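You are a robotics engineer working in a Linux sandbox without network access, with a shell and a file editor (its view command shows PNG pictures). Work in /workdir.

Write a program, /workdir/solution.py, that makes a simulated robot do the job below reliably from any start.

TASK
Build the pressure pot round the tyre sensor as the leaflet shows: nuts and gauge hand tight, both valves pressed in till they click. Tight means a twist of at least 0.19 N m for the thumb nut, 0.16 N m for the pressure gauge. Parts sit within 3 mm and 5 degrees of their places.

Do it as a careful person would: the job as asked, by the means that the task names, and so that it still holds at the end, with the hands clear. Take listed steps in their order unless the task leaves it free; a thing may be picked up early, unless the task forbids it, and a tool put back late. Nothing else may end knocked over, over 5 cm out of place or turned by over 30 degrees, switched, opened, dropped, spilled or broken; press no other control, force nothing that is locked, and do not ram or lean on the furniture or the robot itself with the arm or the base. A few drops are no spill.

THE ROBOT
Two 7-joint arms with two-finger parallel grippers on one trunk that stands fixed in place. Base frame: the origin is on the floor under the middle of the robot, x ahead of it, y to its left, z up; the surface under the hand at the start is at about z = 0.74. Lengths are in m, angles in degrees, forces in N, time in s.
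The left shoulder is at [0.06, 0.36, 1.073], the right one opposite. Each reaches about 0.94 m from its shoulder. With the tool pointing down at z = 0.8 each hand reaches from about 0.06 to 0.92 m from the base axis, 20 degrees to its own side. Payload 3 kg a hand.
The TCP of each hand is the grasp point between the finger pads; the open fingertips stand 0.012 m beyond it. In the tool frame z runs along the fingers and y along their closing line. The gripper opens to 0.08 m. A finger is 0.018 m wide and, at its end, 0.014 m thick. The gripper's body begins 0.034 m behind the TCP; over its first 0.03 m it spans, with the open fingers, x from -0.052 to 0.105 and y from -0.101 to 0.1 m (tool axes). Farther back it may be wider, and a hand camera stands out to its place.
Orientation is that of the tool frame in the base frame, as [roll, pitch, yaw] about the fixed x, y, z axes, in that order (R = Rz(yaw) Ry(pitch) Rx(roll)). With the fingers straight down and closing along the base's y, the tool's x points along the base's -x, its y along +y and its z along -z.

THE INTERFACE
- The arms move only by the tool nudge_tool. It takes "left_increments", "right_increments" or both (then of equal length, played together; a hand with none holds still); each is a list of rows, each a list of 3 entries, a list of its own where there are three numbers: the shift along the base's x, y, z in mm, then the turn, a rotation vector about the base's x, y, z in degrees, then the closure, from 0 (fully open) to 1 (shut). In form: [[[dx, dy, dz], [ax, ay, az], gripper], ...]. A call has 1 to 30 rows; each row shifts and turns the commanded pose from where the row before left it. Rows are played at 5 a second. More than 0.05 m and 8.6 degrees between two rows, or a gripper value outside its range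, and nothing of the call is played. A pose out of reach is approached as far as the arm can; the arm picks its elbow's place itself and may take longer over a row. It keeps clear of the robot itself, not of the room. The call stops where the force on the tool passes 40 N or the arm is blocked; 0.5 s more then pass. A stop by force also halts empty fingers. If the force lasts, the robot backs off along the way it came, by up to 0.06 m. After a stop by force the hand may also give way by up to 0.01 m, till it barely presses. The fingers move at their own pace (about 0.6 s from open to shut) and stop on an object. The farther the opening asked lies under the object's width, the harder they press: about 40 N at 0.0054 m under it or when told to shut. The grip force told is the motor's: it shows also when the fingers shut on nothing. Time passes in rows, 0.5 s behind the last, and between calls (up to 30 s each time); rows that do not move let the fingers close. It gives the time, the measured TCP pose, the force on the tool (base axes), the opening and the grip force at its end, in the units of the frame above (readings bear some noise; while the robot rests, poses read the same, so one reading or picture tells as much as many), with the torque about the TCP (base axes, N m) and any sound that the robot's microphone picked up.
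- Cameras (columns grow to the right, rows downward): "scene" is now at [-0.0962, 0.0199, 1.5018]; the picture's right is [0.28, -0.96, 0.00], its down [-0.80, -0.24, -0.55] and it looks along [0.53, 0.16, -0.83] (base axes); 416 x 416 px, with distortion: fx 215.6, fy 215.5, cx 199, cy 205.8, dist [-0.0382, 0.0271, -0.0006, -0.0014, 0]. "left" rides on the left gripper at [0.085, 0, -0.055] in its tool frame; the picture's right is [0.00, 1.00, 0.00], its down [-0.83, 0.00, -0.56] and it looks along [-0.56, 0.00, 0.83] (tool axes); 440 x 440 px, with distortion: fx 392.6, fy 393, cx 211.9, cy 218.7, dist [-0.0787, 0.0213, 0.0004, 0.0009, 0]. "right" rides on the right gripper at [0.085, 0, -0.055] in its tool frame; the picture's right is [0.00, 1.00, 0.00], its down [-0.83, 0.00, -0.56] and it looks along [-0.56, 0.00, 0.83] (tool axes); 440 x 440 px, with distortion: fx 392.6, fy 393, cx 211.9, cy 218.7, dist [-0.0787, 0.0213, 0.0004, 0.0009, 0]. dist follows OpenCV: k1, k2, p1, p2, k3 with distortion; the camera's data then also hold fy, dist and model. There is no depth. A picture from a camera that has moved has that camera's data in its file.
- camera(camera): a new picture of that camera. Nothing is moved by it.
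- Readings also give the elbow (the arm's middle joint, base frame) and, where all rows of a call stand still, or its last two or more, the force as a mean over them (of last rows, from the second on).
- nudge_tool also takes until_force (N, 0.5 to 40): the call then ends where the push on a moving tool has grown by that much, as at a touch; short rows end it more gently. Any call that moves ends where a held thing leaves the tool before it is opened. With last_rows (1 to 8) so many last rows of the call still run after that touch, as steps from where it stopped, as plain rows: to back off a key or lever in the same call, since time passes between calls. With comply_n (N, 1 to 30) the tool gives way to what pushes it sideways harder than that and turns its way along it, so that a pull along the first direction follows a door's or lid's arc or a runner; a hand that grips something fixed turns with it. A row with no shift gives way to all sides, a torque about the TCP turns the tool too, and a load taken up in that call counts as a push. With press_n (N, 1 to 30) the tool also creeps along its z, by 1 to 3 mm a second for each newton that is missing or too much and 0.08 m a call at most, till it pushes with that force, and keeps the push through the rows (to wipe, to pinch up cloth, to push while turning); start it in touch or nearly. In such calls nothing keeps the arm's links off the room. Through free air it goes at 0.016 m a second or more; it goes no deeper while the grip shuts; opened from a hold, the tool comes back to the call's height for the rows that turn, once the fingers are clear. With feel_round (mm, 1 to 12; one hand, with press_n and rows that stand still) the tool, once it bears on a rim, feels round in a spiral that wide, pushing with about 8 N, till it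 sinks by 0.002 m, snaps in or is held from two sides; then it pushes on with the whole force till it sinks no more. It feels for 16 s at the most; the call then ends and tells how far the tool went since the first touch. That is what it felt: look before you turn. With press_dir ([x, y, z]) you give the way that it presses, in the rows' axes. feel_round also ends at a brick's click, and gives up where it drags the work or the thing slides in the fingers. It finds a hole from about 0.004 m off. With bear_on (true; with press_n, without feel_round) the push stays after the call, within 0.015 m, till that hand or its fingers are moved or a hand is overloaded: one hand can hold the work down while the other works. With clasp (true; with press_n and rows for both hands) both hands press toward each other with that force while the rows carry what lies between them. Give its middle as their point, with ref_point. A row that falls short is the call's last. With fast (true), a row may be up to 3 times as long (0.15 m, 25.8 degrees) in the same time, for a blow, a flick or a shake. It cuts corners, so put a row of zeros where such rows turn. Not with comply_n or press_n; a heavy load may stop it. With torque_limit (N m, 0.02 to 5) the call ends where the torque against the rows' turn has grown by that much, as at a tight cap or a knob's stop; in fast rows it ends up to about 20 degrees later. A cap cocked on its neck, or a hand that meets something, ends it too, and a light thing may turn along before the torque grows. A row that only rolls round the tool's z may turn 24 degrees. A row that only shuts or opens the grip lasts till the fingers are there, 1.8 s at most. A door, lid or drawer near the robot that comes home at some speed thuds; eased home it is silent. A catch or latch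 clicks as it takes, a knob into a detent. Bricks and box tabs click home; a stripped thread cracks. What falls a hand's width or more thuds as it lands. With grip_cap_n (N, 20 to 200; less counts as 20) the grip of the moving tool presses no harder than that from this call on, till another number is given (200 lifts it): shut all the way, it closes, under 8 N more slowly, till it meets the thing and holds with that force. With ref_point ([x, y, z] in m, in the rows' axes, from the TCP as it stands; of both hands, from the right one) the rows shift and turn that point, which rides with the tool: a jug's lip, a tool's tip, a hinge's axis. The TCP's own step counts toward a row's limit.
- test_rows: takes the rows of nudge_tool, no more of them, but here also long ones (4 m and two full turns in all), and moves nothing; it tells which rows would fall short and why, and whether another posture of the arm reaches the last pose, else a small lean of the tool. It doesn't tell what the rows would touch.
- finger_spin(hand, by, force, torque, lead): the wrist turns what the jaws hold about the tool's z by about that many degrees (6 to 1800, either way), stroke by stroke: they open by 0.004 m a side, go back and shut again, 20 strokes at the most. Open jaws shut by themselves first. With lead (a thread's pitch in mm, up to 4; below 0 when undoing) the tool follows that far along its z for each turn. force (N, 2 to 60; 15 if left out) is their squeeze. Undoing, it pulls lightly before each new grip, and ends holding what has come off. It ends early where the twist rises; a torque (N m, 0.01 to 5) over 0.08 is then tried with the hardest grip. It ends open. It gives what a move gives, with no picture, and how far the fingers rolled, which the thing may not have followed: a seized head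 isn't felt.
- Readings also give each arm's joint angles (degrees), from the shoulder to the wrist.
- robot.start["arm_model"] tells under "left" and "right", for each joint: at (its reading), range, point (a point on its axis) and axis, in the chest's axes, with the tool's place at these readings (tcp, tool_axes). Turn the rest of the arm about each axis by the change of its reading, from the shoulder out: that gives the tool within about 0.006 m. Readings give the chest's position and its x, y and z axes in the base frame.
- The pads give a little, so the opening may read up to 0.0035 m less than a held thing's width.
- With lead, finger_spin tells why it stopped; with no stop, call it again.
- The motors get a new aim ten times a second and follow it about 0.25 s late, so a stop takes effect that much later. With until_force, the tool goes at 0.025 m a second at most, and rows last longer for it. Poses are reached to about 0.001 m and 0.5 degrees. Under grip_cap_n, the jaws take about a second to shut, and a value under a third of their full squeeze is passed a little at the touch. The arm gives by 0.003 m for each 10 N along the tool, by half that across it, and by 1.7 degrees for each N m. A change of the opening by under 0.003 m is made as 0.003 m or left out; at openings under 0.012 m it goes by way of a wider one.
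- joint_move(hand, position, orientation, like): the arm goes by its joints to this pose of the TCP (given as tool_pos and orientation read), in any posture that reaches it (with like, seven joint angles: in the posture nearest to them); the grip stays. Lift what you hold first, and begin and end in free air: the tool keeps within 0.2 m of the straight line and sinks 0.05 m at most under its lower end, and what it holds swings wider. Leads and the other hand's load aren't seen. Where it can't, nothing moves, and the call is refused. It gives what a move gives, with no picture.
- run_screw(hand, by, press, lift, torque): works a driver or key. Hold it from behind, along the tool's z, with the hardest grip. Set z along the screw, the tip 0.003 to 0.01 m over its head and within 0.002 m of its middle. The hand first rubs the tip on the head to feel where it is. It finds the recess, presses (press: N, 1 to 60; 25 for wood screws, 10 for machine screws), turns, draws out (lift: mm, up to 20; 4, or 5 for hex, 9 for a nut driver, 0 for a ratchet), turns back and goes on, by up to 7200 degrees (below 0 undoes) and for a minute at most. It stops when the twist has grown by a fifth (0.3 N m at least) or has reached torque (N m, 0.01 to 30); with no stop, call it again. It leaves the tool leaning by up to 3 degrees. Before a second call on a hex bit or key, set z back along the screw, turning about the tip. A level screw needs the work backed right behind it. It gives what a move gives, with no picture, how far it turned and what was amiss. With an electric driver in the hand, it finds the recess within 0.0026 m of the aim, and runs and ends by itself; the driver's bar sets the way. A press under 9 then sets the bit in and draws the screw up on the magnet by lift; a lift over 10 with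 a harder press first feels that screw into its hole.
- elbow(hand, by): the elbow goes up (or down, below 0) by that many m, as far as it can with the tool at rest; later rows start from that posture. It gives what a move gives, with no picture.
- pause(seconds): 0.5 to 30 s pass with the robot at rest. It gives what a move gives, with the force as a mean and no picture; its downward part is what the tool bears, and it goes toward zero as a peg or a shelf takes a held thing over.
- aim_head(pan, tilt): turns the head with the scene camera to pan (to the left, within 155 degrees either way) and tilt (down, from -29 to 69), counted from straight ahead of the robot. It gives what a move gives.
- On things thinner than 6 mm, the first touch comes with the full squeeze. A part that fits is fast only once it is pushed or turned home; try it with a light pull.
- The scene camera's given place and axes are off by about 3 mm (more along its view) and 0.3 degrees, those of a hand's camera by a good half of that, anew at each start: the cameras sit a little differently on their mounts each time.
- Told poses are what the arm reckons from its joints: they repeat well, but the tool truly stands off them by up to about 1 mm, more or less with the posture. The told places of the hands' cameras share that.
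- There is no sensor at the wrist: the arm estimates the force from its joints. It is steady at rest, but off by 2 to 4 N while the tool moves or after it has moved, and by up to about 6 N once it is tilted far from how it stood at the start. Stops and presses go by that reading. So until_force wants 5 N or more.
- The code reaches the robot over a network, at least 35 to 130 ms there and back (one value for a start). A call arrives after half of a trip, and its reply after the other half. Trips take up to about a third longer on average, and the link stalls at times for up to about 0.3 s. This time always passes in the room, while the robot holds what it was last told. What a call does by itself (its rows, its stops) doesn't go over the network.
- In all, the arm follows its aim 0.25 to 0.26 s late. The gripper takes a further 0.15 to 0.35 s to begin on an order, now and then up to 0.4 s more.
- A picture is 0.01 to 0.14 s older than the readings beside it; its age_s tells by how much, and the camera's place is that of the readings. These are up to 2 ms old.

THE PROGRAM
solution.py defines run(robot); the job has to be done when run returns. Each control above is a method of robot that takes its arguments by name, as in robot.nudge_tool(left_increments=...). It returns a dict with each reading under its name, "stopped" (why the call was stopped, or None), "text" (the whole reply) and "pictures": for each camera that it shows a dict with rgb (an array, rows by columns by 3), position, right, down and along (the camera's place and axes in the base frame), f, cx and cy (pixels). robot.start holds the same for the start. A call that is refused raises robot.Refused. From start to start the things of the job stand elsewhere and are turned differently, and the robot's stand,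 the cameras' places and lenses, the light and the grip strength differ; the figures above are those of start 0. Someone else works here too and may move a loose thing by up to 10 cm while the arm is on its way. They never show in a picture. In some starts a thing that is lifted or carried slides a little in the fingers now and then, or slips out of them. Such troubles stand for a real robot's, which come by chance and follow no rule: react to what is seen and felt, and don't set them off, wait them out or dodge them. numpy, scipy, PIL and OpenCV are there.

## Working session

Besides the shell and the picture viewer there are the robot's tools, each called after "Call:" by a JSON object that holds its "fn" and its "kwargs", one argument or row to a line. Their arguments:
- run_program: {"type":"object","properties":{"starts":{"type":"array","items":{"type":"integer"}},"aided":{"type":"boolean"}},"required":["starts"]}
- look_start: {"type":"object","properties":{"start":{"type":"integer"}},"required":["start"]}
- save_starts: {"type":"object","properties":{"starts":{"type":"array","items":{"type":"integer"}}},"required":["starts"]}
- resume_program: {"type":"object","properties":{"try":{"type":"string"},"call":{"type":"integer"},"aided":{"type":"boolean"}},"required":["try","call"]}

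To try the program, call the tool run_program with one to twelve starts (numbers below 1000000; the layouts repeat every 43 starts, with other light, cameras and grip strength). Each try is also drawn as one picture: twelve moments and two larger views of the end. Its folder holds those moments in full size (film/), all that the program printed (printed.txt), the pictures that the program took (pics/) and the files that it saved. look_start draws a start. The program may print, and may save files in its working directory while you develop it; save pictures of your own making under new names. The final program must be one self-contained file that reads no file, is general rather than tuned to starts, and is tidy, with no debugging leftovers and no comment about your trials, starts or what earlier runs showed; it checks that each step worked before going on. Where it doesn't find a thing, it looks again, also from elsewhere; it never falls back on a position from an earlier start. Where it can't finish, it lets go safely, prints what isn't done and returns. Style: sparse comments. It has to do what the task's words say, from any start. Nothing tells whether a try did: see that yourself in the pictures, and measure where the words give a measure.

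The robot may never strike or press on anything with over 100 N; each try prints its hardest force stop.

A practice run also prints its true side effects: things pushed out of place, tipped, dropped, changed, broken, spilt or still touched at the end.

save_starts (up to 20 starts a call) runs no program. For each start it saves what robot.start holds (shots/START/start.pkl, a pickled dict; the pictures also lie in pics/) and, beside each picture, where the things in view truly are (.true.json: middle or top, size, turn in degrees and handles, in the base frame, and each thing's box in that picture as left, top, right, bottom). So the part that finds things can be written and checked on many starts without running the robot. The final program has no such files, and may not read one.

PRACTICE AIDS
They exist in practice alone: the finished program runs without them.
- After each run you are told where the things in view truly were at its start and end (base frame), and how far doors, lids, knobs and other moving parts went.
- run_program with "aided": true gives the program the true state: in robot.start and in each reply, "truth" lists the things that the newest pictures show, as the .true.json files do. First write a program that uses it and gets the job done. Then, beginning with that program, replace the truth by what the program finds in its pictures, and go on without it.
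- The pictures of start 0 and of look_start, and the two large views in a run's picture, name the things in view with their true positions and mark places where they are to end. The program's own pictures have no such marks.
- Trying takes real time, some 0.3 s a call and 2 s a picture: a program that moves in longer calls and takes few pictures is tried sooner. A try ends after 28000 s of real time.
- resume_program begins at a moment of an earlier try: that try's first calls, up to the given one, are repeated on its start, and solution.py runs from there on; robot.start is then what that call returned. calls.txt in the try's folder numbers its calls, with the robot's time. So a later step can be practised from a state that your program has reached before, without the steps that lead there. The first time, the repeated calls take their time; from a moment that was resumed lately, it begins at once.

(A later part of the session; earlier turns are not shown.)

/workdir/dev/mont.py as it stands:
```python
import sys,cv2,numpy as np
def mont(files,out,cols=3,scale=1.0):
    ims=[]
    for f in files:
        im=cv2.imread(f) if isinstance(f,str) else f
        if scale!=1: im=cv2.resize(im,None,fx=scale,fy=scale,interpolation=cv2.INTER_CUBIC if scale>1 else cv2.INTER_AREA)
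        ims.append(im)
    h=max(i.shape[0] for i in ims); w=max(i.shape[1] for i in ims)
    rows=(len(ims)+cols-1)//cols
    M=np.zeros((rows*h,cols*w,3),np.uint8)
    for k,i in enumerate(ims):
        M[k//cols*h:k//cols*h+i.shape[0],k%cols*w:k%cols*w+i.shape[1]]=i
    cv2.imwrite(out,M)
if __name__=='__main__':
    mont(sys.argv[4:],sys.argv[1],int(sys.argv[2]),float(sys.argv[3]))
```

View /workdir/v/a.png

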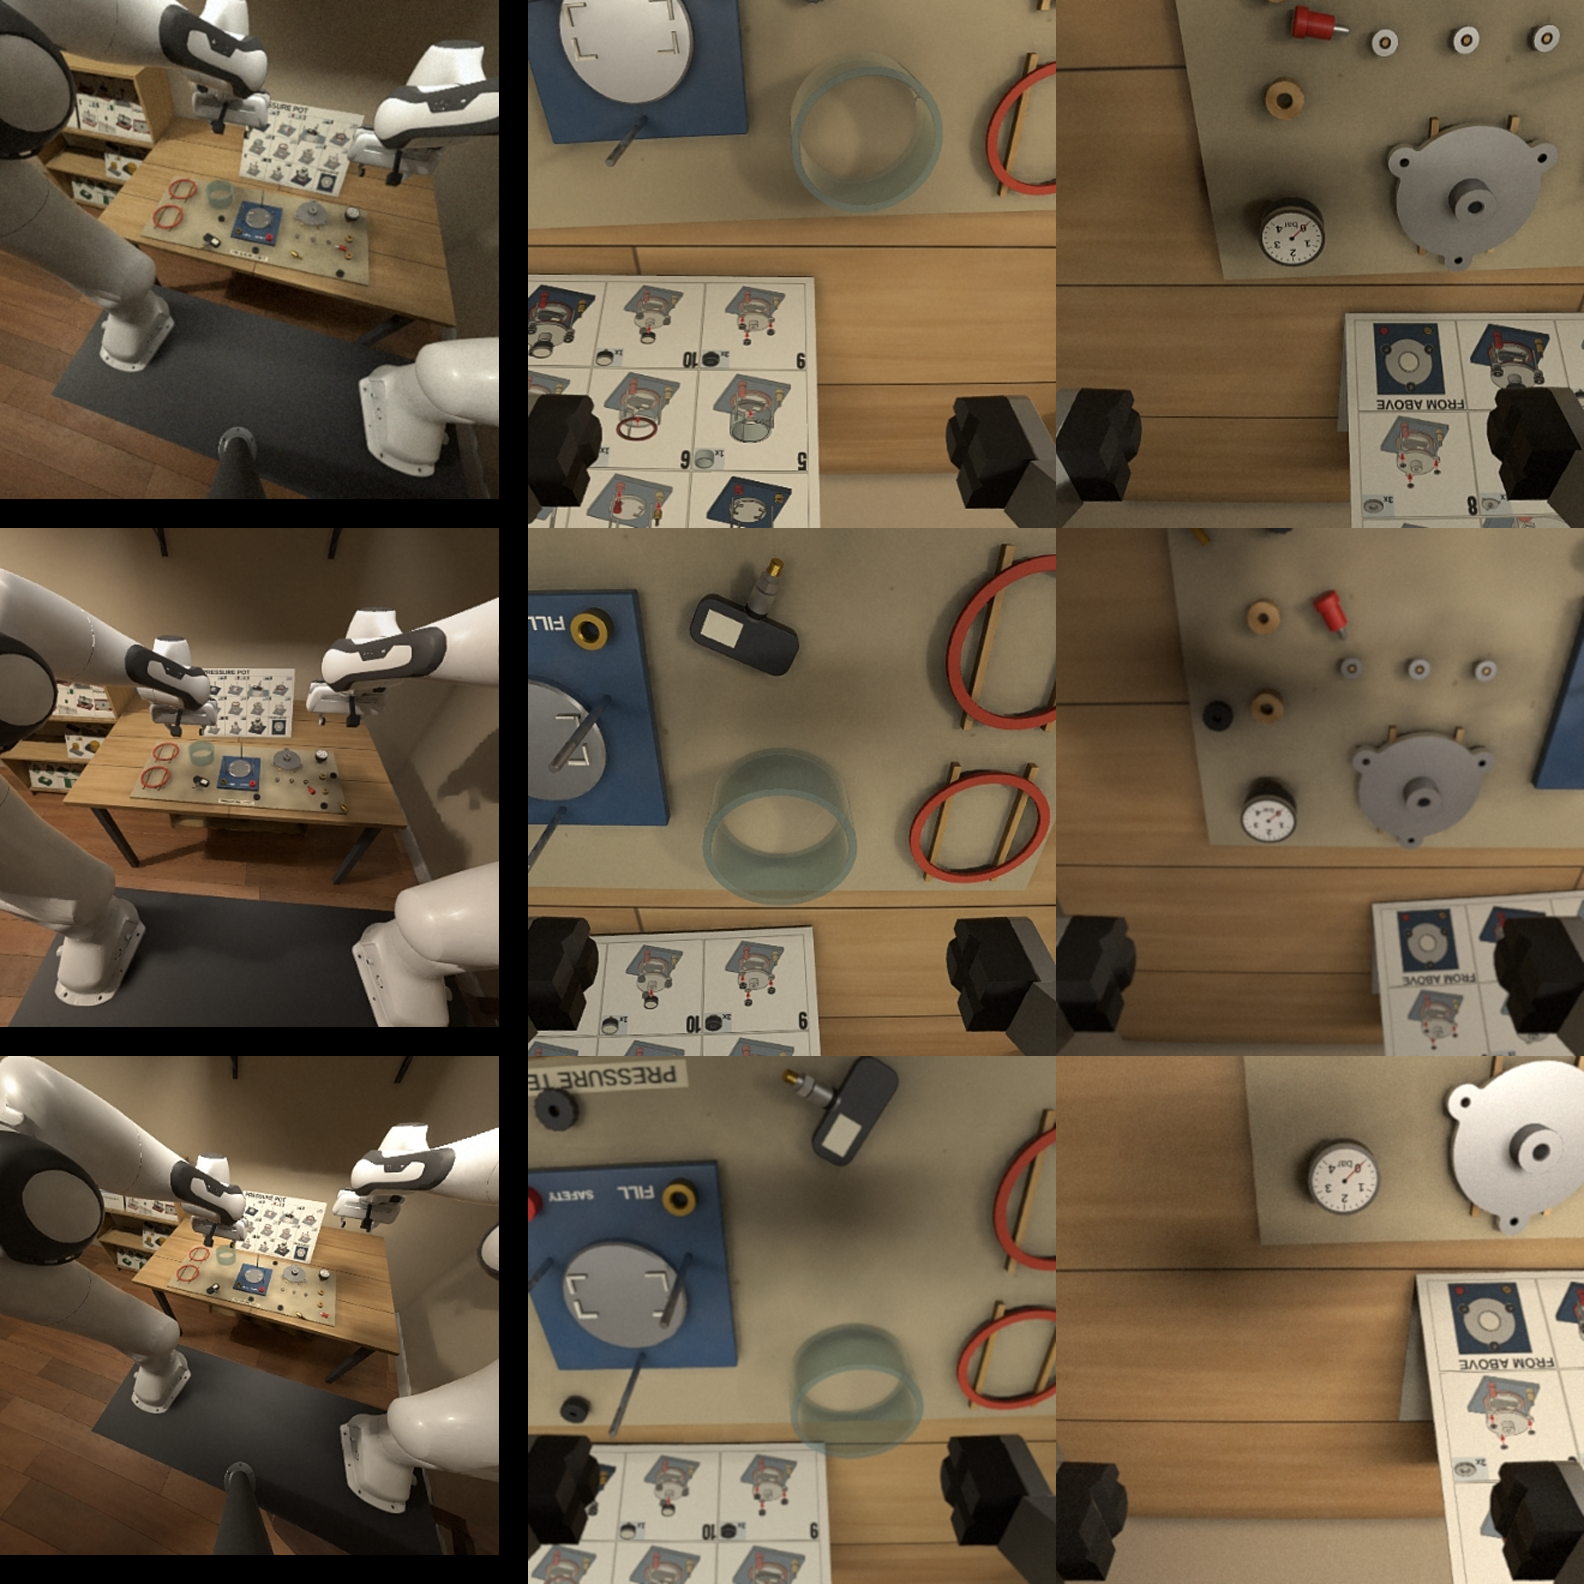

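```bash
cd /workdir; cat > dev/lay.py <<'E'
import json,numpy as np,pickle,glob,collections
def things(s):
    out=[]
    for c in ('scene','left','right'):
        for x in json.load(open(f'/workdir/shots/{s}/pics/000_{c}.true.json'))['things']:
            if not any(y['name']==x['name'] and y['centre']==x['centre'] for y in out): out.append(x)
    return out
if __name__=='__main__':
    D=collections.defaultdict(list)
    for s in range(43):
        t=things(s)
        b=[x for x in t if x['name']=='beige parts board']
        if not b: print(s,'no board',[x['name'] for x in t]); continue
        b=b[0]
        a=np.radians(b['yaw']+90); R=np.array([[np.cos(a),-np.sin(a)],[np.sin(a),np.cos(a)]])
        if s>34: print(s,b['centre'],b['yaw'])
        for x in t:
            p=R.T@(np.array(x['centre'][:2])-b['centre'][:2])
            D[x['name']].append((s,round(p[0]*1000),round(p[1]*1000),round(x['centre'][2]*1000),round(x['yaw']-b['yaw']),x['tilt'],x['centre'][:2]))
    for k,v in D.items():
        print(k,len(v))
        if k in('thumb nut','filler valve','safety valve','sealed tyre sensor'):
            print('  ',' '.join(f"{a[0]}:({a[1]},{a[2]},{a[3]};{a[4]},{a[5]})" for a in v))
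        else:
            A=np.array([a[1:6] for a in v]); print('  ',A.min(0),A.max(0), A[:6].tolist())
        A=np.array([a[6] for a in v]); print('   world',A.min(0),A.max(0))
E
python3 dev/lay.py
```

```text
35 no board ['pot base', 'sealed tyre sensor', 'rubber seal', 'pot tube', 'rubber seal', 'pot lid', 'thick washer', 'thick washer', 'thick washer', 'thumb nut', 'thumb nut', 'thumb nut', 'pressure gauge', 'filler valve', 'safety valve', 'pressure pot leaflet']
36 [0.645, 0.042, 0.753] -89.0
37 [0.519, 0.15, 0.753] -90.0
38 [0.715, 0.04, 0.753] -90.0
39 [0.61, 0.051, 0.753] -92.0
40 [0.518, 0.107, 0.753] -90.0
41 [0.665, 0.04, 0.753] -90.0
42 [0.612, 0.046, 0.753] -90.0
pot base 42
   [-106  -37  804  -14    0] [  2  28 804 267   0] [[-9, 0, 804, 0, 0], [-10, 0, 804, 0, 0], [-9, -1, 804, 0, 0], [2, 10, 804, 175, 0], [-1, 18, 804, -14, 0], [-9, 0, 804, 0, 0]]
   world [ 0.42  -0.023] [0.706 0.188]
sealed tyre sensor 42
   0:(-143,147,764;156,0) 1:(-87,152,764;156,0) 2:(-134,155,764;239,0) 3:(-120,181,764;13,0) 4:(-133,203,764;-67,0) 5:(-61,185,764;0,0) 6:(-40,161,764;74,0) 7:(-110,194,764;-82,0) 8:(-105,181,764;-27,0) 9:(-58,194,764;134,0) 10:(82,57,764;157,0) 11:(-131,147,764;23,0) 12:(-150,192,764;-10,0) 13:(-106,210,764;125,0) 14:(-162,126,764;117,0) 15:(-103,138,764;202,0) 16:(-105,207,764;-47,0) 17:(-138,160,764;147,0) 18:(-170,-13,763;60,14) 19:(-162,-55,764;178,0) 20:(-155,-52,764;252,0) 21:(-147,165,764;118,0) 22:(-175,67,761;247,19) 23:(-163,165,764;172,0) 24:(-62,185,764;0,0) 25:(62,-16,764;268,0) 26:(-171,72,762;-90,18) 27:(-81,198,764;-65,0) 28:(-32,153,764;3,0) 29:(-159,127,764;197,0) 30:(89,-1,764;-43,0) 31:(-39,173,764;200,0) 32:(-37,215,764;75,0) 33:(-163,215,764;-87,0) 34:(-57,158,764;195,0) 36:(-107,132,764;257,0) 37:(-166,154,764;210,0) 38:(-164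,167,765;-18,18) 39:(-161,-37,764;159,0) 40:(-146,166,764;245,0) 41:(-167,60,764;-41,15) 42:(-147,136,764;248,0)
   world [ 0.313 -0.041] [0.752 0.359]
rubber seal 84
   [-68 329 761   0   0] [ 88 331 761   0   0] [[88, 330, 761, 0, 0], [-62, 331, 761, 0, 0], [82, 330, 761, 0, 0], [-68, 330, 761, 0, 0], [87, 329, 761, 0, 0], [-64, 330, 761, 0, 0]]
   world [0.395 0.335] [0.8   0.509]
pot tube 42
   [-120   77  778  -59    0] [117 186 778 270   0] [[78, 167, 778, 67, 0], [68, 168, 778, 97, 0], [100, 179, 778, 268, 0], [81, 184, 778, 0, 0], [78, 186, 778, 0, 0], [80, 161, 778, 17, 0]]
   world [0.541 0.182] [0.795 0.362]
pot lid 42
   [  86 -191  773    0    0] [  90 -189  773    0    0] [[86, -191, 773, 0, 0], [89, -189, 773, 0, 0], [87, -191, 773, 0, 0], [86, -191, 773, 0, 0], [90, -189, 773, 0, 0], [87, -190, 773, 0, 0]]
   world [ 0.553 -0.185] [ 0.806 -0.011]
thick washer 93
   [ -37 -261  760    0    0] [ -32 -149  760    0    0] [[-36, -149, 760, 0, 0], [-37, -204, 760, 0, 0], [-37, -259, 760, 0, 0], [-34, -151, 760, 0, 0], [-33, -206, 760, 0, 0], [-33, -261, 760, 0, 0]]
   world [ 0.475 -0.253] [0.684 0.028]
thumb nut 111
   0:(-153,-302,758;-76,0) 0:(-26,134,758;87,0) 0:(-131,-18,758;188,0) 1:(-143,-317,758;180,0) 1:(-129,-75,758;131,0) 1:(12,-373,758;218,0) 2:(-135,-19,758;176,0) 2:(133,-84,758;242,0) 3:(-179,-120,752;180,90) 3:(133,-80,758;227,0) 3:(-19,-369,758;1,0) 4:(-178,-120,752;179,90) 4:(-155,-373,758;221,0) 5:(-99,-110,758;130,0) 5:(-148,116,758;9,0) 5:(-175,-218,751;170,57) 6:(-150,-227,758;-38,0) 6:(-94,-391,758;102,0) 6:(90,-20,758;263,0) 7:(-72,-397,758;-48,0) 7:(-143,-214,758;14,0) 7:(-46,-352,758;182,0) 8:(-165,-178,758;-56,0) 8:(-144,30,758;87,0) 8:(21,-361,758;267,0) 9:(-134,-82,758;199,0) 9:(-156,14,758;-35,0) 9:(-120,-194,758;71,0) 10:(-173,135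,752;9,70) 10:(-97,-311,758;125,0) 11:(-92,-396,758;127,0) 11:(2,-416,752;100,90) 11:(-178,-357,750;-81,45) 12:(150,-28,758;14,0) 13:(150,-60,758;198,0) 13:(-12,-413,752;-86,90) 13:(-87,-409,750;249,24) 14:(-21,120,758;32,0) 14:(-178,-32,750;264,45) 14:(-137,-327,758;159,0) 15:(-159,-83,758;89,0) 15:(-109,-397,758;128,0) 15:(-88,-179,758;-63,0) 16:(-175,-288,752;-8,90) 16:(-175,71,750;181,22) 16:(-162,-158,758;-55,0) 17:(120,-96,758;245,0) 18:(129,61,758;-67,0) 18:(113,-61,758;-85,0) 18:(-40,-409,750;100,22) 19:(-75,-127,758;98,0) 19:(12,-365,758;-16,0) 19:(-113,-383,758;-58,0) 20:(154,28,758;150,0) 20:(-151,-245,758;108,0) 20:(-115,-164,758;97,0) 21:(-126,16,758;168,0) 21:(-8,-109,758;107,0) 21:(-104,-338,758;-1,0) 22:(-143,158,758;27,0) 22:(-24,-410,750;201,23) 23:(-133,-164,758;109,0) 23:(-51,-387,758;-9,0) 24:(-177,-169,752;-2,90) 24:(91,25,758;-40,0) 24:(-80,-410,750;123,22) 25:(42,53,758;202,0) 25:(-173,-317,752;11,63) 25:(-144,-393,758;197,0) 26:(-143,-19,758;182,0) 26:(-11,-385,758;224,0) 26:(-100,-111,758;-58,0) 27:(136,-48,758;34,0) 27:(-155,-261,758;13,0) 27:(-135,-409,751;258,54) 28:(-148,-194,758;35,0) 28:(-127,39,758;-90,0) 28:(-121,-351,758;114,0) 29:(-139,-127,758;57,0) 29:(15,-284,758;257,0) 29:(-113,-235,758;250,0) 30:(109,-83,758;181,0) 30:(-149,-155,758;142,0) 30:(-102,-298,758;169,0) 31:(-141,-276,758;128,0) 31:(-40,-386,758;114,0) 31:(-179,-352,752;0,90) 32:(-91,-297,758;250,0) 32:(-157,-328,758;82,0) 33:(-58,-115,758;91,0) 33:(106,-30,758;256,0) 33:(-148,-203,758;214,0) 34:(-158,43,758;-80,0) 34:(-173,-88,752;169,63) 36:(150,-84,758;121,0) 36:(-53,-110,758;264,0) 36:(-149,-286,758;59,0) 37:(-181,-364,752;185,90) 38:(157,65,758;111,0) 38:(-162,-171,758;204,0) 38:(-51,-397,758;-33,0) 39:(-63,120,758;89,0) 39:(-137,-379,758;-71,0) 39:(-74,-227,758;87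,0) 40:(140,15,758;12,0) 40:(-144,-357,758;101,0) 40:(-177,-133,752;5,90) 41:(-138,-91,758;203,0) 41:(-124,-157,758;67,0) 41:(-91,-357,758;186,0) 42:(-60,115,758;38,0)
   world [ 0.336 -0.401] [0.872 0.298]
pressure gauge 42
   [  27 -375  771    0    0] [  98 -329  776  181    0] [[93, -330, 776, 0, 0], [98, -329, 776, 0, 0], [94, -330, 776, 0, 0], [92, -331, 776, 0, 0], [98, -329, 776, 0, 0], [94, -330, 776, 0, 0]]
   world [ 0.546 -0.335] [ 0.81 -0.15]
filler valve 40
   0:(-117,-155,760;-29,90) 1:(-143,-384,760;127,90) 2:(-162,-249,760;-25,90) 3:(-158,-340,760;80,90) 4:(1,-280,760;196,90) 5:(-94,-360,760;192,90) 6:(-151,-342,760;169,90) 7:(-136,-150,760;195,90) 8:(-86,-384,760;234,90) 9:(-135,-395,760;-74,90) 10:(-86,-352,760;23,90) 11:(-73,-130,760;164,90) 13:(52,-48,760;-11,90) 14:(-103,-261,760;45,90) 15:(-148,-316,760;220,90) 16:(-81,-354,760;59,90) 17:(-208,-322,749;90,90) 18:(-162,-343,760;184,90) 19:(-46,-389,760;162,90) 20:(-86,-392,760;125,90) 21:(-60,-357,760;258,90) 22:(-124,-182,760;81,90) 23:(-162,-309,760;203,90) 24:(-107,-316,760;249,90) 25:(-87,-291,760;207,90) 26:(-159,-223,760;75,90) 27:(21,-286,760;-50,90) 28:(-156,-243,760;99,90) 29:(-69,-267,760;219,90) 30:(-164,-267,760;15,90) 31:(60,-59,760;269,90) 32:(22,-395,760;-44,90) 33:(-148,-278,760;213,90) 34:(122,-38,760;267,90) 36:(-135,-474,749;-6,90) 37:(-29,-363,760;151,90) 38:(-112,-121,760;53,90) 39:(-157,-206,760;152,90) 40:(-129,-405,759;0,49) 41:(-2,-162,760;79,90)
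   world [ 0.343 -0.434] [0.738 0.071]
safety valve 41
   0:(-49,-302,760;166,84) 1:(-72,-276,760;118,84) 2:(-128,-346,760;165,84) 3:(-41,-470,749;247,84) 4:(-48,-358,760;187,84) 5:(-46,-392,760;44,84) 6:(-81,-231,760;-83,84) 7:(-154,-330,760;129,84) 8:(-149,-265,760;144,84) 9:(209,-73,749;-88,84) 10:(-168,-348,757;269,118) 11:(-47,-336,760;134,84) 13:(-106,-356,760;-79,84) 14:(-148,-108,760;-75,84) 15:(-106,-346,760;-79,84) 16:(-172,-47,756;-81,113) 17:(-136,-111,760;227,84) 18:(-186,-85,759;244,180) 19:(-77,-256,760;268,84) 20:(-45,-315,760;6,84) 21:(-171,-32,757;-87,119) 22:(-92,-375,760;-16,84) 23:(20,-343,760;-15,84) 24:(-144,-379,760;-19,84) 25:(-152,-147,760;-61,84) 26:(-38,-309,760;91,84) 27:(-13,-384,760;5,84) 28:(-153,-286,760;11,84) 29:(-65,-360,760;-31,84) 30:(16,-394,760;-15,84) 31:(11,-351,760;49,84) 32:(-153,-108,760;136,84) 33:(-92,-410,753;-3,54) 34:(-106,-385,760;-51,84) 36:(-149,-228,760;77,84) 37:(-110,-306,760;102,84) 38:(-155,-224,760;220,84) 39:(-95,-350,760;40,84) 40:(-152,-27,760;248,84) 41:(-128,-320,760;46,84) 42:(-9,-297,760;260,84)
   world [ 0.293 -0.378] [0.77  0.096]
beige parts board 42
   [  0   0 753   0   0] [  0   0 753   0   0] [[0, 0, 753, 0, 0], [0, 0, 753, 0, 0], [0, 0, 753, 0, 0], [0, 0, 753, 0, 0], [0, 0, 753, 0, 0], [0, 0, 753, 0, 0]]
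   world [0.463 0.006] [0.715 0.178]
pressure pot leaflet 12
   [290 -53 873  -7   0] [352  24 873   5   0] [[297, -53, 873, -1, 0], [330, -52, 873, -7, 0], [307, -20, 873, -4, 0], [325, 11, 873, -5, 0], [290, -28, 873, -1, 0], [308, 24, 873, 5, 0]]
   world [ 0.753 -0.003] [0.941 0.164]
```

```bash
cd /workdir; cat > dev/lay2.py <<'E'
import sys; sys.path.insert(0,'/workdir/dev')
from lay import *
for s in range(43):
    t=things(s)
    b=[x for x in t if x['name']=='beige parts board']
    if not b: continue
    b=b[0]
    a=np.radians(b['yaw']+90); R=np.array([[np.cos(a),-np.sin(a)],[np.sin(a),np.cos(a)]])
    o=f"{s} B{b['centre'][:2]} "
    for n in ('pot base','pot tube','pressure gauge','pressure pot leaflet'):
        for x in t:
            if x['name']==n:
                p=R.T@(np.array(x['centre'][:2])-b['centre'][:2])
                o+=f"{n[-6:]}({p[0]*1000:.0f},{p[1]*1000:.0f},{x['centre'][2]*1000:.0f};{(x['yaw']-b['yaw']+180)%360-180:.0f},{x['tilt']}) "
    print(o)
print([x for x in things(35) if 'leaf' in x['name']])
E
python3 dev/lay2.py; python3 - <<'E'
import cv2,sys
sys.path.insert(0,'/workdir/dev')
from mont import mont
ims=[cv2.imread(f'/workdir/shots/{s}/pics/000_scene.png')[90:290,60:360] for s in range(3,15)]
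mont(ims,'/workdir/v/a.png',3,1.8)
E
```

```text
0 B[0.503, 0.126] t base(-9,0,804;0,0) t tube(78,167,778;67,0)  gauge(93,-330,776;0,0) 
1 B[0.647, 0.066] t base(-10,-0,804;0,0) t tube(68,168,778;97,0)  gauge(98,-329,776;0,0) 
2 B[0.594, 0.177] t base(-9,-1,804;0,0) t tube(100,179,778;-92,0)  gauge(94,-330,776;0,0) eaflet(297,-53,873;-1,0) 
3 B[0.613, 0.178] t base(2,10,804;175,0) t tube(81,184,778;0,0)  gauge(92,-331,776;0,0) 
4 B[0.665, 0.02] t base(-1,18,804;-14,0) t tube(78,186,778;0,0)  gauge(98,-329,776;0,0) 
5 B[0.563, 0.024] t base(-9,0,804;0,0) t tube(80,161,778;17,0)  gauge(94,-330,776;0,0) 
6 B[0.604, 0.15] t base(-90,2,804;-172,0) t tube(102,77,778;-158,0)  gauge(93,-331,776;0,0) 
7 B[0.715, 0.03] t base(-54,28,804;0,0) t tube(80,185,778;0,0)  gauge(31,-329,771;-179,0) 
8 B[0.665, 0.068] t base(-10,-0,804;0,0) t tube(85,158,778;101,0)  gauge(95,-330,776;0,0) 
9 B[0.561, 0.133] t base(-9,0,804;0,0) t tube(80,185,778;0,0)  gauge(96,-330,776;0,0) eaflet(330,-52,873;-7,0) 
10 B[0.614, 0.014] t base(-94,-37,804;-6,0) t tube(79,186,778;0,0)  gauge(98,-329,776;0,0) 
11 B[0.555, 0.117] t base(-10,0,804;0,0) t tube(82,166,778;0,0)  gauge(95,-331,776;0,0) 
12 B[0.613, 0.142] t base(-10,0,804;0,0) t tube(99,171,778;67,0)  gauge(94,-330,776;0,0) eaflet(307,-20,873;-4,0) 
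13 B[0.615, 0.04] t base(-103,-8,804;-5,0) t tube(45,168,778;-168,0)  gauge(95,-330,776;0,0) 
14 B[0.615, 0.09] t base(-9,0,804;0,0) t tube(88,171,778;14,0)  gauge(95,-330,776;0,0) 
15 B[0.599, 0.105] t base(-10,0,804;0,0) t tube(82,185,778;0,0)  gauge(93,-330,776;0,0) 
16 B[0.567, 0.143] t base(-9,0,804;0,0) t tube(80,185,778;0,0)  gauge(96,-330,776;0,0) 
17 B[0.616, 0.054] t base(-10,0,804;0,0) t tube(85,167,778;-151,0)  gauge(93,-330,776;0,0) eaflet(325,11,873;-5,0) 
18 B[0.664, 0.054] t base(-9,0,804;0,0) t tube(-120,175,778;-59,0)  gauge(93,-331,776;0,0) 
19 B[0.59, 0.011] t base(-9,-0,804;0,0) t tube(81,184,778;0,0)  gauge(93,-330,776;0,0) 
20 B[0.55, 0.135] t base(-10,-0,804;0,0) t tube(14,182,778;-90,0)  gauge(93,-330,776;0,0) 
21 B[0.463, 0.047] t base(-10,0,804;0,0) t tube(117,184,778;-4,0)  gauge(92,-331,776;0,0) eaflet(290,-28,873;-1,0) 
22 B[0.565, 0.14] t base(-9,0,804;0,0) t tube(-13,184,778;147,0)  gauge(95,-330,776;0,0) eaflet(308,24,873;5,0) 
23 B[0.562, 0.022] t base(-10,-1,804;0,0) t tube(81,185,778;0,0)  gauge(93,-331,776;0,0) eaflet(307,-30,873;-4,0) 
24 B[0.571, 0.151] t base(-79,11,804;169,0) t tube(80,186,778;0,0)  gauge(97,-329,776;0,0) 
25 B[0.615, 0.04] t base(-106,16,804;79,0) t tube(80,185,778;0,0)  gauge(95,-330,776;0,0) 
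26 B[0.515, 0.14] t base(-10,0,804;0,0) t tube(55,157,778;91,0)  gauge(95,-330,776;0,0) 
27 B[0.567, 0.006] t base(-10,-0,804;0,0) t tube(79,185,778;0,0)  gauge(97,-329,776;0,0) 
28 B[0.495, 0.138] t base(-10,-1,804;0,0) t tube(80,185,778;0,0)  gauge(94,-331,776;0,0) eaflet(352,-17,873;-7,0) 
29 B[0.541, 0.101] t base(-9,-0,804;0,0) t tube(79,186,778;0,0)  gauge(98,-329,776;0,0) 
30 B[0.663, 0.046] t base(-99,13,804;78,0) t tube(98,138,778;-143,0)  gauge(96,-329,776;0,0) 
31 B[0.515, 0.09] t base(-95,-20,804;-93,0) t tube(106,108,778;92,0)  gauge(95,-330,776;0,0) eaflet(296,-6,873;-3,0) 
32 B[0.496, 0.14] t base(-9,0,804;0,0) t tube(80,185,778;0,0)  gauge(95,-331,776;0,0) eaflet(340,-23,873;3,0) 
33 B[0.565, 0.14] t base(-10,0,804;0,0) t tube(80,185,778;0,0)  gauge(95,-330,776;0,0) 
34 B[0.617, 0.111] t base(-10,-0,804;0,0) t tube(79,185,778;0,0)  gauge(96,-329,776;0,0) 
36 B[0.645, 0.042] t base(-9,-1,804;0,0) t tube(79,185,778;0,0)  gauge(96,-330,776;0,0) 
37 B[0.519, 0.15] t base(-10,1,804;0,0) t tube(80,185,778;0,0)  gauge(27,-373,771;78,0) eaflet(312,10,873;4,0) 
38 B[0.715, 0.04] t base(-9,0,804;0,0) t tube(80,185,778;0,0)  gauge(95,-330,776;0,0) 
39 B[0.61, 0.051] t base(-9,-0,804;0,0) t tube(80,185,778;0,0)  gauge(96,-330,776;0,0) 
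40 B[0.518, 0.107] t base(-10,0,804;0,0) t tube(98,158,778;-178,0)  gauge(96,-329,776;0,0) eaflet(324,-3,873;1,0) 
41 B[0.665, 0.04] t base(-10,0,804;0,0) t tube(80,185,778;0,0)  gauge(30,-375,771;8,0) 
42 B[0.612, 0.046] t base(-10,0,804;0,0) t tube(67,168,778;174,0)  gauge(92,-331,776;0,0) 
[{'name': 'pressure pot leaflet', 'centre': [0.893, 0.007, 0.873], 'size': [0.42, 0.193, 0.265], 'yaw': -83.0, 'tilt': 0, 'foot_top_z': [0.74, 1.005], 'box': [133, 58, 226, 137]}]
```

View /workdir/v/a.png

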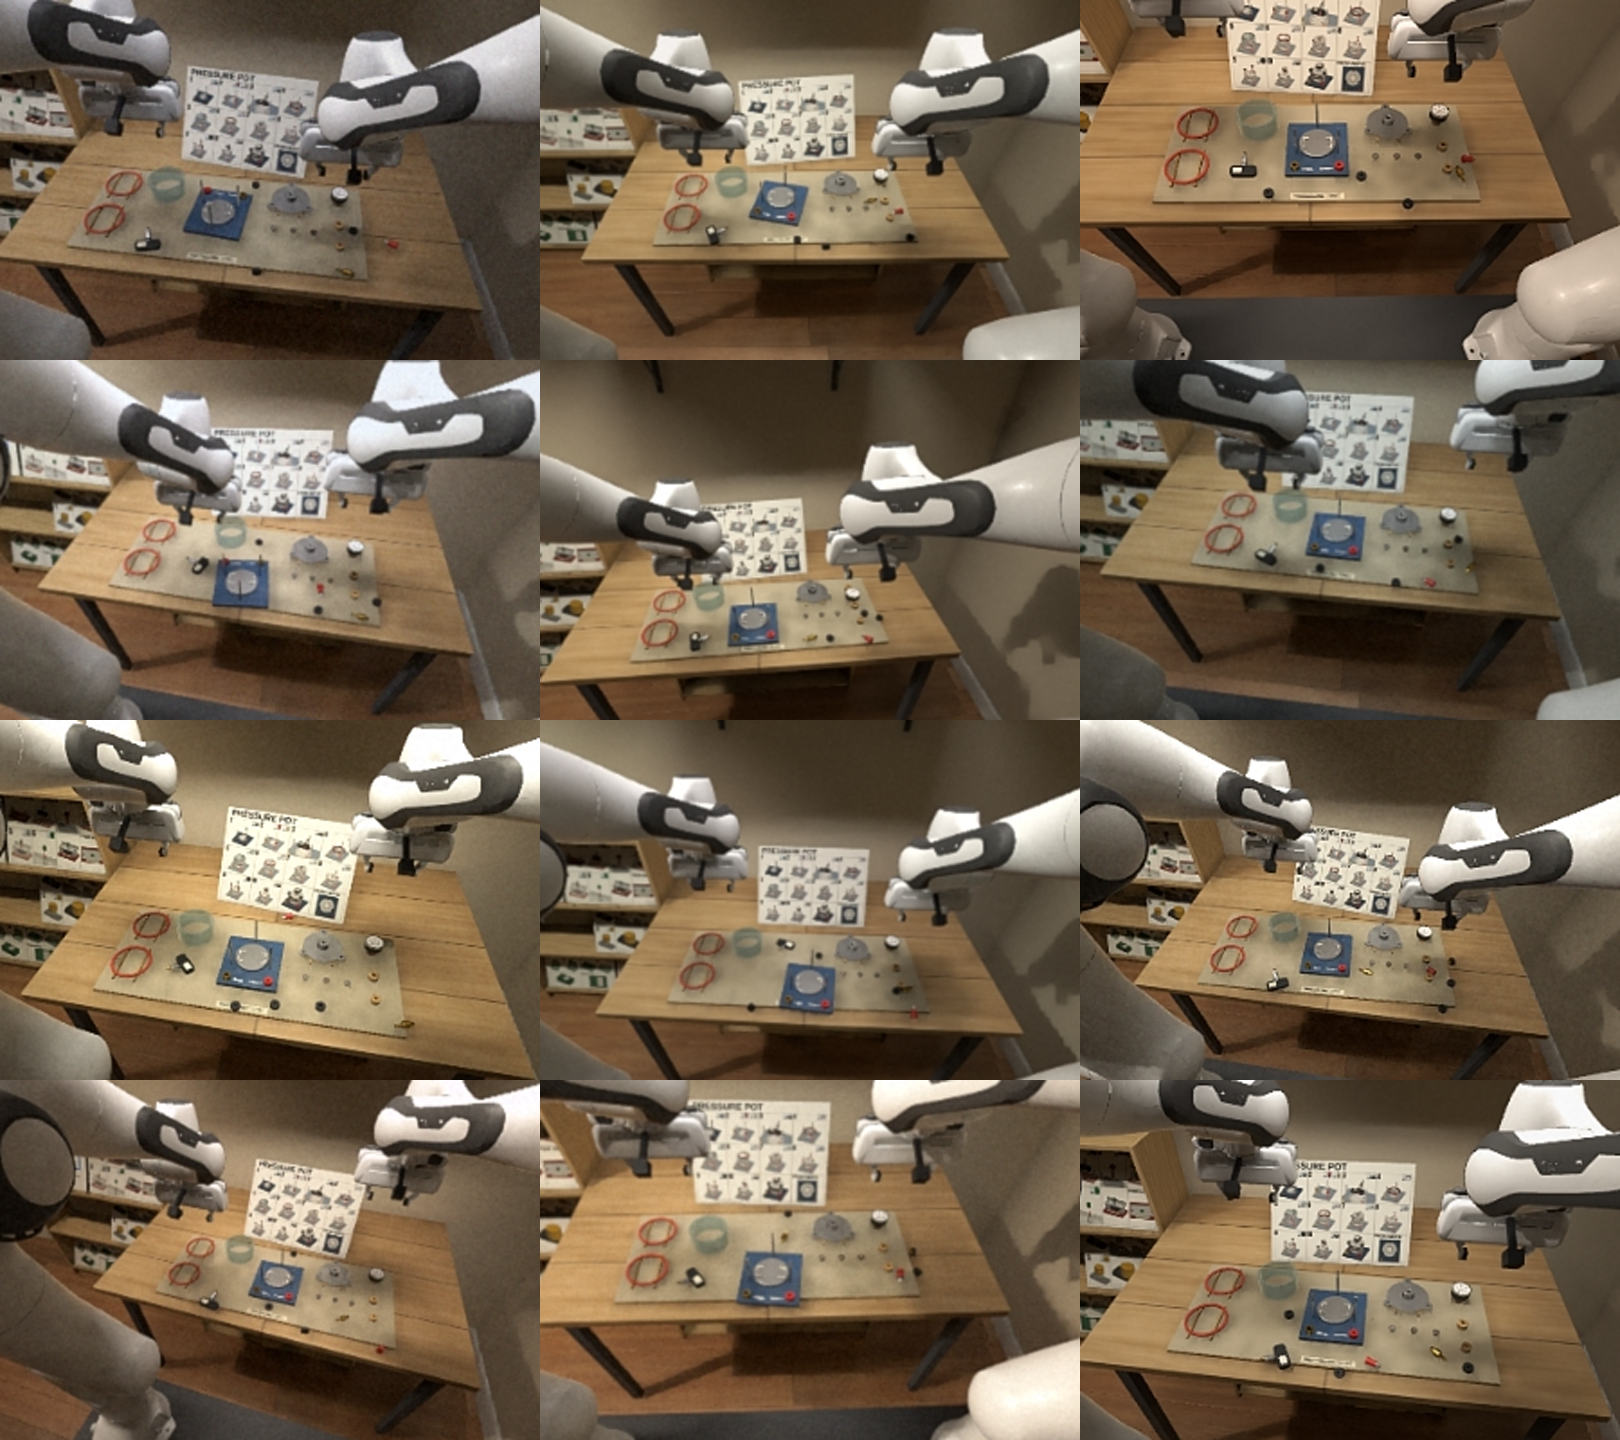

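```bash
cd /workdir; cat > dev/lib0.py <<'E'
import numpy as np, cv2, json
from scipy.spatial.transform import Rotation as Rot
DOWN=np.diag([-1.,1,-1])
def Rz(a): return Rot.from_euler('z',a,degrees=True).as_matrix()
def Ry(a): return Rot.from_euler('y',a,degrees=True).as_matrix()
def Rx(a): return Rot.from_euler('x',a,degrees=True).as_matrix()
CAM=np.array([0.085,0,-0.055]); ALONG=np.array([-0.5628,0,0.8266])
class X:
    def __init__(s,robot):
        s.r=robot; s.last=robot.start; s.g={'left':0.,'right':0.}
        for h in s.g:
            if s.last[h+'_grasp_force']>5: s.g[h]=1.
    def pose(s,h):
        return np.array(s.last[h+'_tool_pos']),Rot.from_euler('xyz',s.last[h+'_orientation'],degrees=True).as_matrix()
    def call(s,name,**k):
        r=getattr(s.r,name)(**k)
        if 'left_tool_pos' in r: s.last=r
        return r
    def show(s,h,tag=''):
        r=s.last
        print(tag,'t',r['time_s'],r[h+'_tool_pos'],r[h+'_orientation'],'F',r[h+'_force'],'T',r[h+'_torque'],'w',r[h+'_grip_width'],r[h+'_grasp_force'],r['stopped'],{k:v for k,v in r.items() if not k.startswith(('left_','right_','chest','head','text','pictures','time','stopped','truth','arm_model'))})
    def go(s,h,p,R=None,step=0.04,**k):
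        p0,R0=s.pose(h)
        if R is None: R=R0
        d=np.array(p)-p0; w=Rot.from_matrix(R@R0.T).as_rotvec(degrees=True)
        n=int(max(1,np.ceil(np.linalg.norm(d)/step),np.ceil(np.linalg.norm(w)/8)))
        rows=[[(d/n*1000).tolist(),(w/n).tolist(),s.g[h]]]*n
        for i in range(0,n,30):
            r=s.call('nudge_tool',**{h+'_increments':rows[i:i+30]},**k)
            if r['stopped']: break
        return r
    def grip(s,h,g,**k):
        s.g[h]=g
        return s.call('nudge_tool',**{h+'_increments':[[[0,0,0],[0,0,0],g]]},**k)
    def look(s,h,target,R,dist):
        c=np.array(target)-R@ALONG*dist
        s.go(h,c-R@CAM,R)
        return s.r.camera(camera=h)
E
cat dev/lib0.py > solution.py; cat >> solution.py <<'E'
def run(robot):
    x=X(robot)
    print(robot.start['truth'])
    L=np.array([0.753,0.024,0.873])
    R=Ry(-36)@DOWN
    x.go('left',[0.45,0.35,1.08])
    for z in (0.95,0.87,0.80):
      for y in (-0.12,0.0,0.12):
        t=L+[-0.0965+ (z-0.74)/0.265*0.0965,y,0]; t[2]=z
        RR=Ry(-36 if z>0.9 else -25 if z>0.85 else -10)@DOWN
        r=x.look('right',t+[0,0,0.01],RR,0.19)
        x.show('right')
    print(r.keys()); print(r['text']); print(x.last['text']); print(x.last['pictures'].keys())
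E
```

```text
(no output)
```

Call:
{"fn": "run_program", "kwargs": {
  "starts": [21],
  "aided": true
}}

```text
start 21: the program ran to its end; ended at 16 s after 19 calls; force stops 0; side effects: none; picture: runs/005_start21/film.png
truly, at the start (base frame, m): pot base middle [0.453, 0.047, 0.804], turned -89.0 degrees; sealed tyre sensor middle [0.313, 0.209, 0.764], turned 29.0 degrees; rubber seal middle [0.545, 0.378, 0.761], turned -89.0 degrees; pot tube middle [0.577, 0.233, 0.778], turned -93.0 degrees; rubber seal middle [0.395, 0.376, 0.761], turned -89.0 degrees; pot lid middle [0.553, -0.142, 0.773], turned -89.0 degrees; thumb nut middle [0.337, 0.061, 0.758], turned 79.0 degrees; thumb nut middle [0.457, -0.062, 0.758], turned 18.0 degrees; thumb nut middle [0.365, -0.293, 0.758], turned -90.0 degrees; pressure gauge middle [0.561, -0.282, 0.776], turned -89.0 degrees; filler valve middle [0.409, -0.311, 0.76], turned 169.0 degrees; safety valve middle [0.293, 0.012, 0.757], turned -176.0 degrees; beige parts board middle [0.463, 0.047, 0.753], turned -89.0 degrees; pressure pot leaflet middle [0.753, 0.024, 0.873], turned -90.0 degrees
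truly, at the end (base frame, m): pot base middle [0.453, 0.047, 0.804], turned -89.0 degrees; sealed tyre sensor middle [0.313, 0.209, 0.764], turned 29.0 degrees; rubber seal middle [0.545, 0.378, 0.761], turned -89.0 degrees; pot tube middle [0.577, 0.233, 0.778], turned -93.0 degrees; rubber seal middle [0.395, 0.376, 0.761], turned -89.0 degrees; pot lid middle [0.553, -0.142, 0.773], turned -89.0 degrees; thumb nut middle [0.337, 0.061, 0.758], turned 79.0 degrees; thumb nut middle [0.457, -0.062, 0.758], turned 18.0 degrees; thumb nut middle [0.365, -0.293, 0.758], turned -90.0 degrees; pressure gauge middle [0.561, -0.282, 0.776], turned -89.0 degrees; filler valve middle [0.409, -0.311, 0.76], turned 169.0 degrees; safety valve middle [0.293, 0.012, 0.757], turned -176.0 degrees; pressure pot leaflet middle [0.753, 0.024, 0.873], turned -90.0 degrees; beige parts board middle [0.463, 0.047, 0.753], turned -89.0 degrees
96, 1.0294] [-180.0, 35.7, 180.0] F [-0.6, 1.2, 2.1] T [-0.16, 0.09, 0.13] w 0.0802 0.1 None {"right joints allow a turn about the tool's z of": [60.0, -280.0]}
 t 4.6 [0.6554, 0.0237, 1.0304] [-179.8, 36.1, 179.8] F [-1.2, 1.4, 1.6] T [-0.29, -0.03, 0.07] w 0.0802 0.1 None {"right joints allow a turn about the tool's z of": [50.0, -290.0]}
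 t 6.1 [0.6552, 0.1442, 1.0294] [179.7, 36.3, 180.0] F [-2.1, 0.3, 2.1] T [-0.11, -0.06, 0.14] w 0.0802 0.1 None {"right joints allow a turn about the tool's z of": [50.0, -290.0]}
 t 8.2 [0.6404, -0.0957, 0.9632] [-179.9, 25.0, -179.8] F [0.1, 1.0, 2.0] T [-0.11, 0.13, 0.05] w 0.0802 0.0 None {"right joints allow a turn about the tool's z of": [70.0, -280.0]}
 t 9.6 [0.6416, 0.0242, 0.9629] [-179.5, 24.9, -179.9] F [-1.6, 0.6, 0.9] T [0.12, -0.2, 0.11] w 0.0802 0.0 None {"right joints allow a turn about the tool's z of": [110.0, -280.0]}
 t 10.9 [0.6404, 0.1431, 0.964] [179.5, 24.9, 179.5] F [-0.9, 1.7, 2.6] T [-0.38, -0.01, 0.2] w 0.0802 0.1 None {"right joints allow a turn about the tool's z of": [90.0, -280.0]}
 t 13.0 [0.6381, -0.096, 0.9067] [179.7, 10.0, -179.7] F [-2.0, 1.2, 1.3] T [-0.09, -0.3, 0.05] w 0.0802 0.1 None {"right joints allow a turn about the tool's z of": [130.0, -270.0]}
 t 14.5 [0.6395, 0.0242, 0.9052] [-179.7, 10.0, 180.0] F [-0.7, -0.1, 1.1] T [0.12, -0.05, 0.12] w 0.0802 0.0 None {"right joints allow a turn about the tool's z of": [110.0, -280.0]}
 t 15.8 [0.639, 0.1436, 0.9071] [-179.9, 10.0, 180.0] F [-0.5, 0.8, 1.2] T [-0.26, -0.02, 0.22] w 0.0802 0.2 None {"right joints allow a turn about the tool's z of": [90.0, -280.0]}
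dict_keys(['stopped', 'text', 'taken', 'truth', 'pictures'])
taken
time_s: 15.8
left_tool_pos: [0.45, 0.3497, 1.0801]
left_orientation: [179.9, 0.1, 179.9]
left_force: [-0.5, -0.4, 1.8]
left_torque: [0.22, 0.06, 0.04]
left_grip_width: 0.0802
left_grasp_force: 0.1
left_joint angles: [3.8, -28.3, -2.1, 145.7, -1.2, 62.5, 2.4]
left_elbow: [-0.017, 0.3679, 1.39]
right_tool_pos: [0.639, 0.1436, 0.9071]
right_orientation: [-179.9, 10.0, 180.0]
right_force: [-0.5, 0.8, 1.2]
right_torque: [-0.26, -0.02, 0.22]
right_grip_width: 0.0802
right_grasp_force: 0.2
right_joint angles: [29.7, 47.4, 17.6, 75.3, -24.6, 53.4, 54.9]
right_elbow: [0.2961, -0.1968, 1.2291]
right joints allow a turn about the tool's z of: [90.0, -280.0]
chest position: [0.0001, -0.0002, 1.073]
chest axes: [[1.0, 0.0, -0.0001], [0.0, 1.0, 0.0001], [0.0001, -0.0001, 1.0]]
head pan, tilt: [5.1, 62.8]
dict_keys([])
```

```bash
cd /workdir; ls runs/005_start21 runs/005_start21/pics; cat runs/005_start21/calls.txt | head; python3 - <<'E'
import cv2,sys,glob
sys.path.insert(0,'/workdir/dev')
from mont import mont
f=sorted(glob.glob('/workdir/runs/005_start21/pics/*right.png'))[-9:]
ims=[cv2.imread(x)[::-1,::-1] for x in f]
ims=[ims[i] for i in (2,1,0,5,4,3,8,7,6)]
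mont(ims,'/workdir/v/a.png',3,1.35)
E
```

```text
runs/005_start21:
calls.txt
film
film.png
pics
printed.txt
solution.py

runs/005_start21/pics:
000_left.json
000_left.png
000_right.json
000_right.png
000_scene.json
000_scene.png
003_right.json
003_right.png
005_right.json
005_right.png
008_right.json
008_right.png
010_right.json
010_right.png
012_right.json
012_right.png
014_right.json
014_right.png
017_right.json
017_right.png
019_right.json
019_right.png
021_right.json
021_right.png
1 1.4 s nudge_tool
2 3.1 s nudge_tool
3 3.2 s camera
4 4.6 s nudge_tool
5 4.7 s camera
6 6.1 s nudge_tool
7 6.2 s camera
8 8.2 s nudge_tool
9 8.3 s camera
10 9.6 s nudge_tool
```

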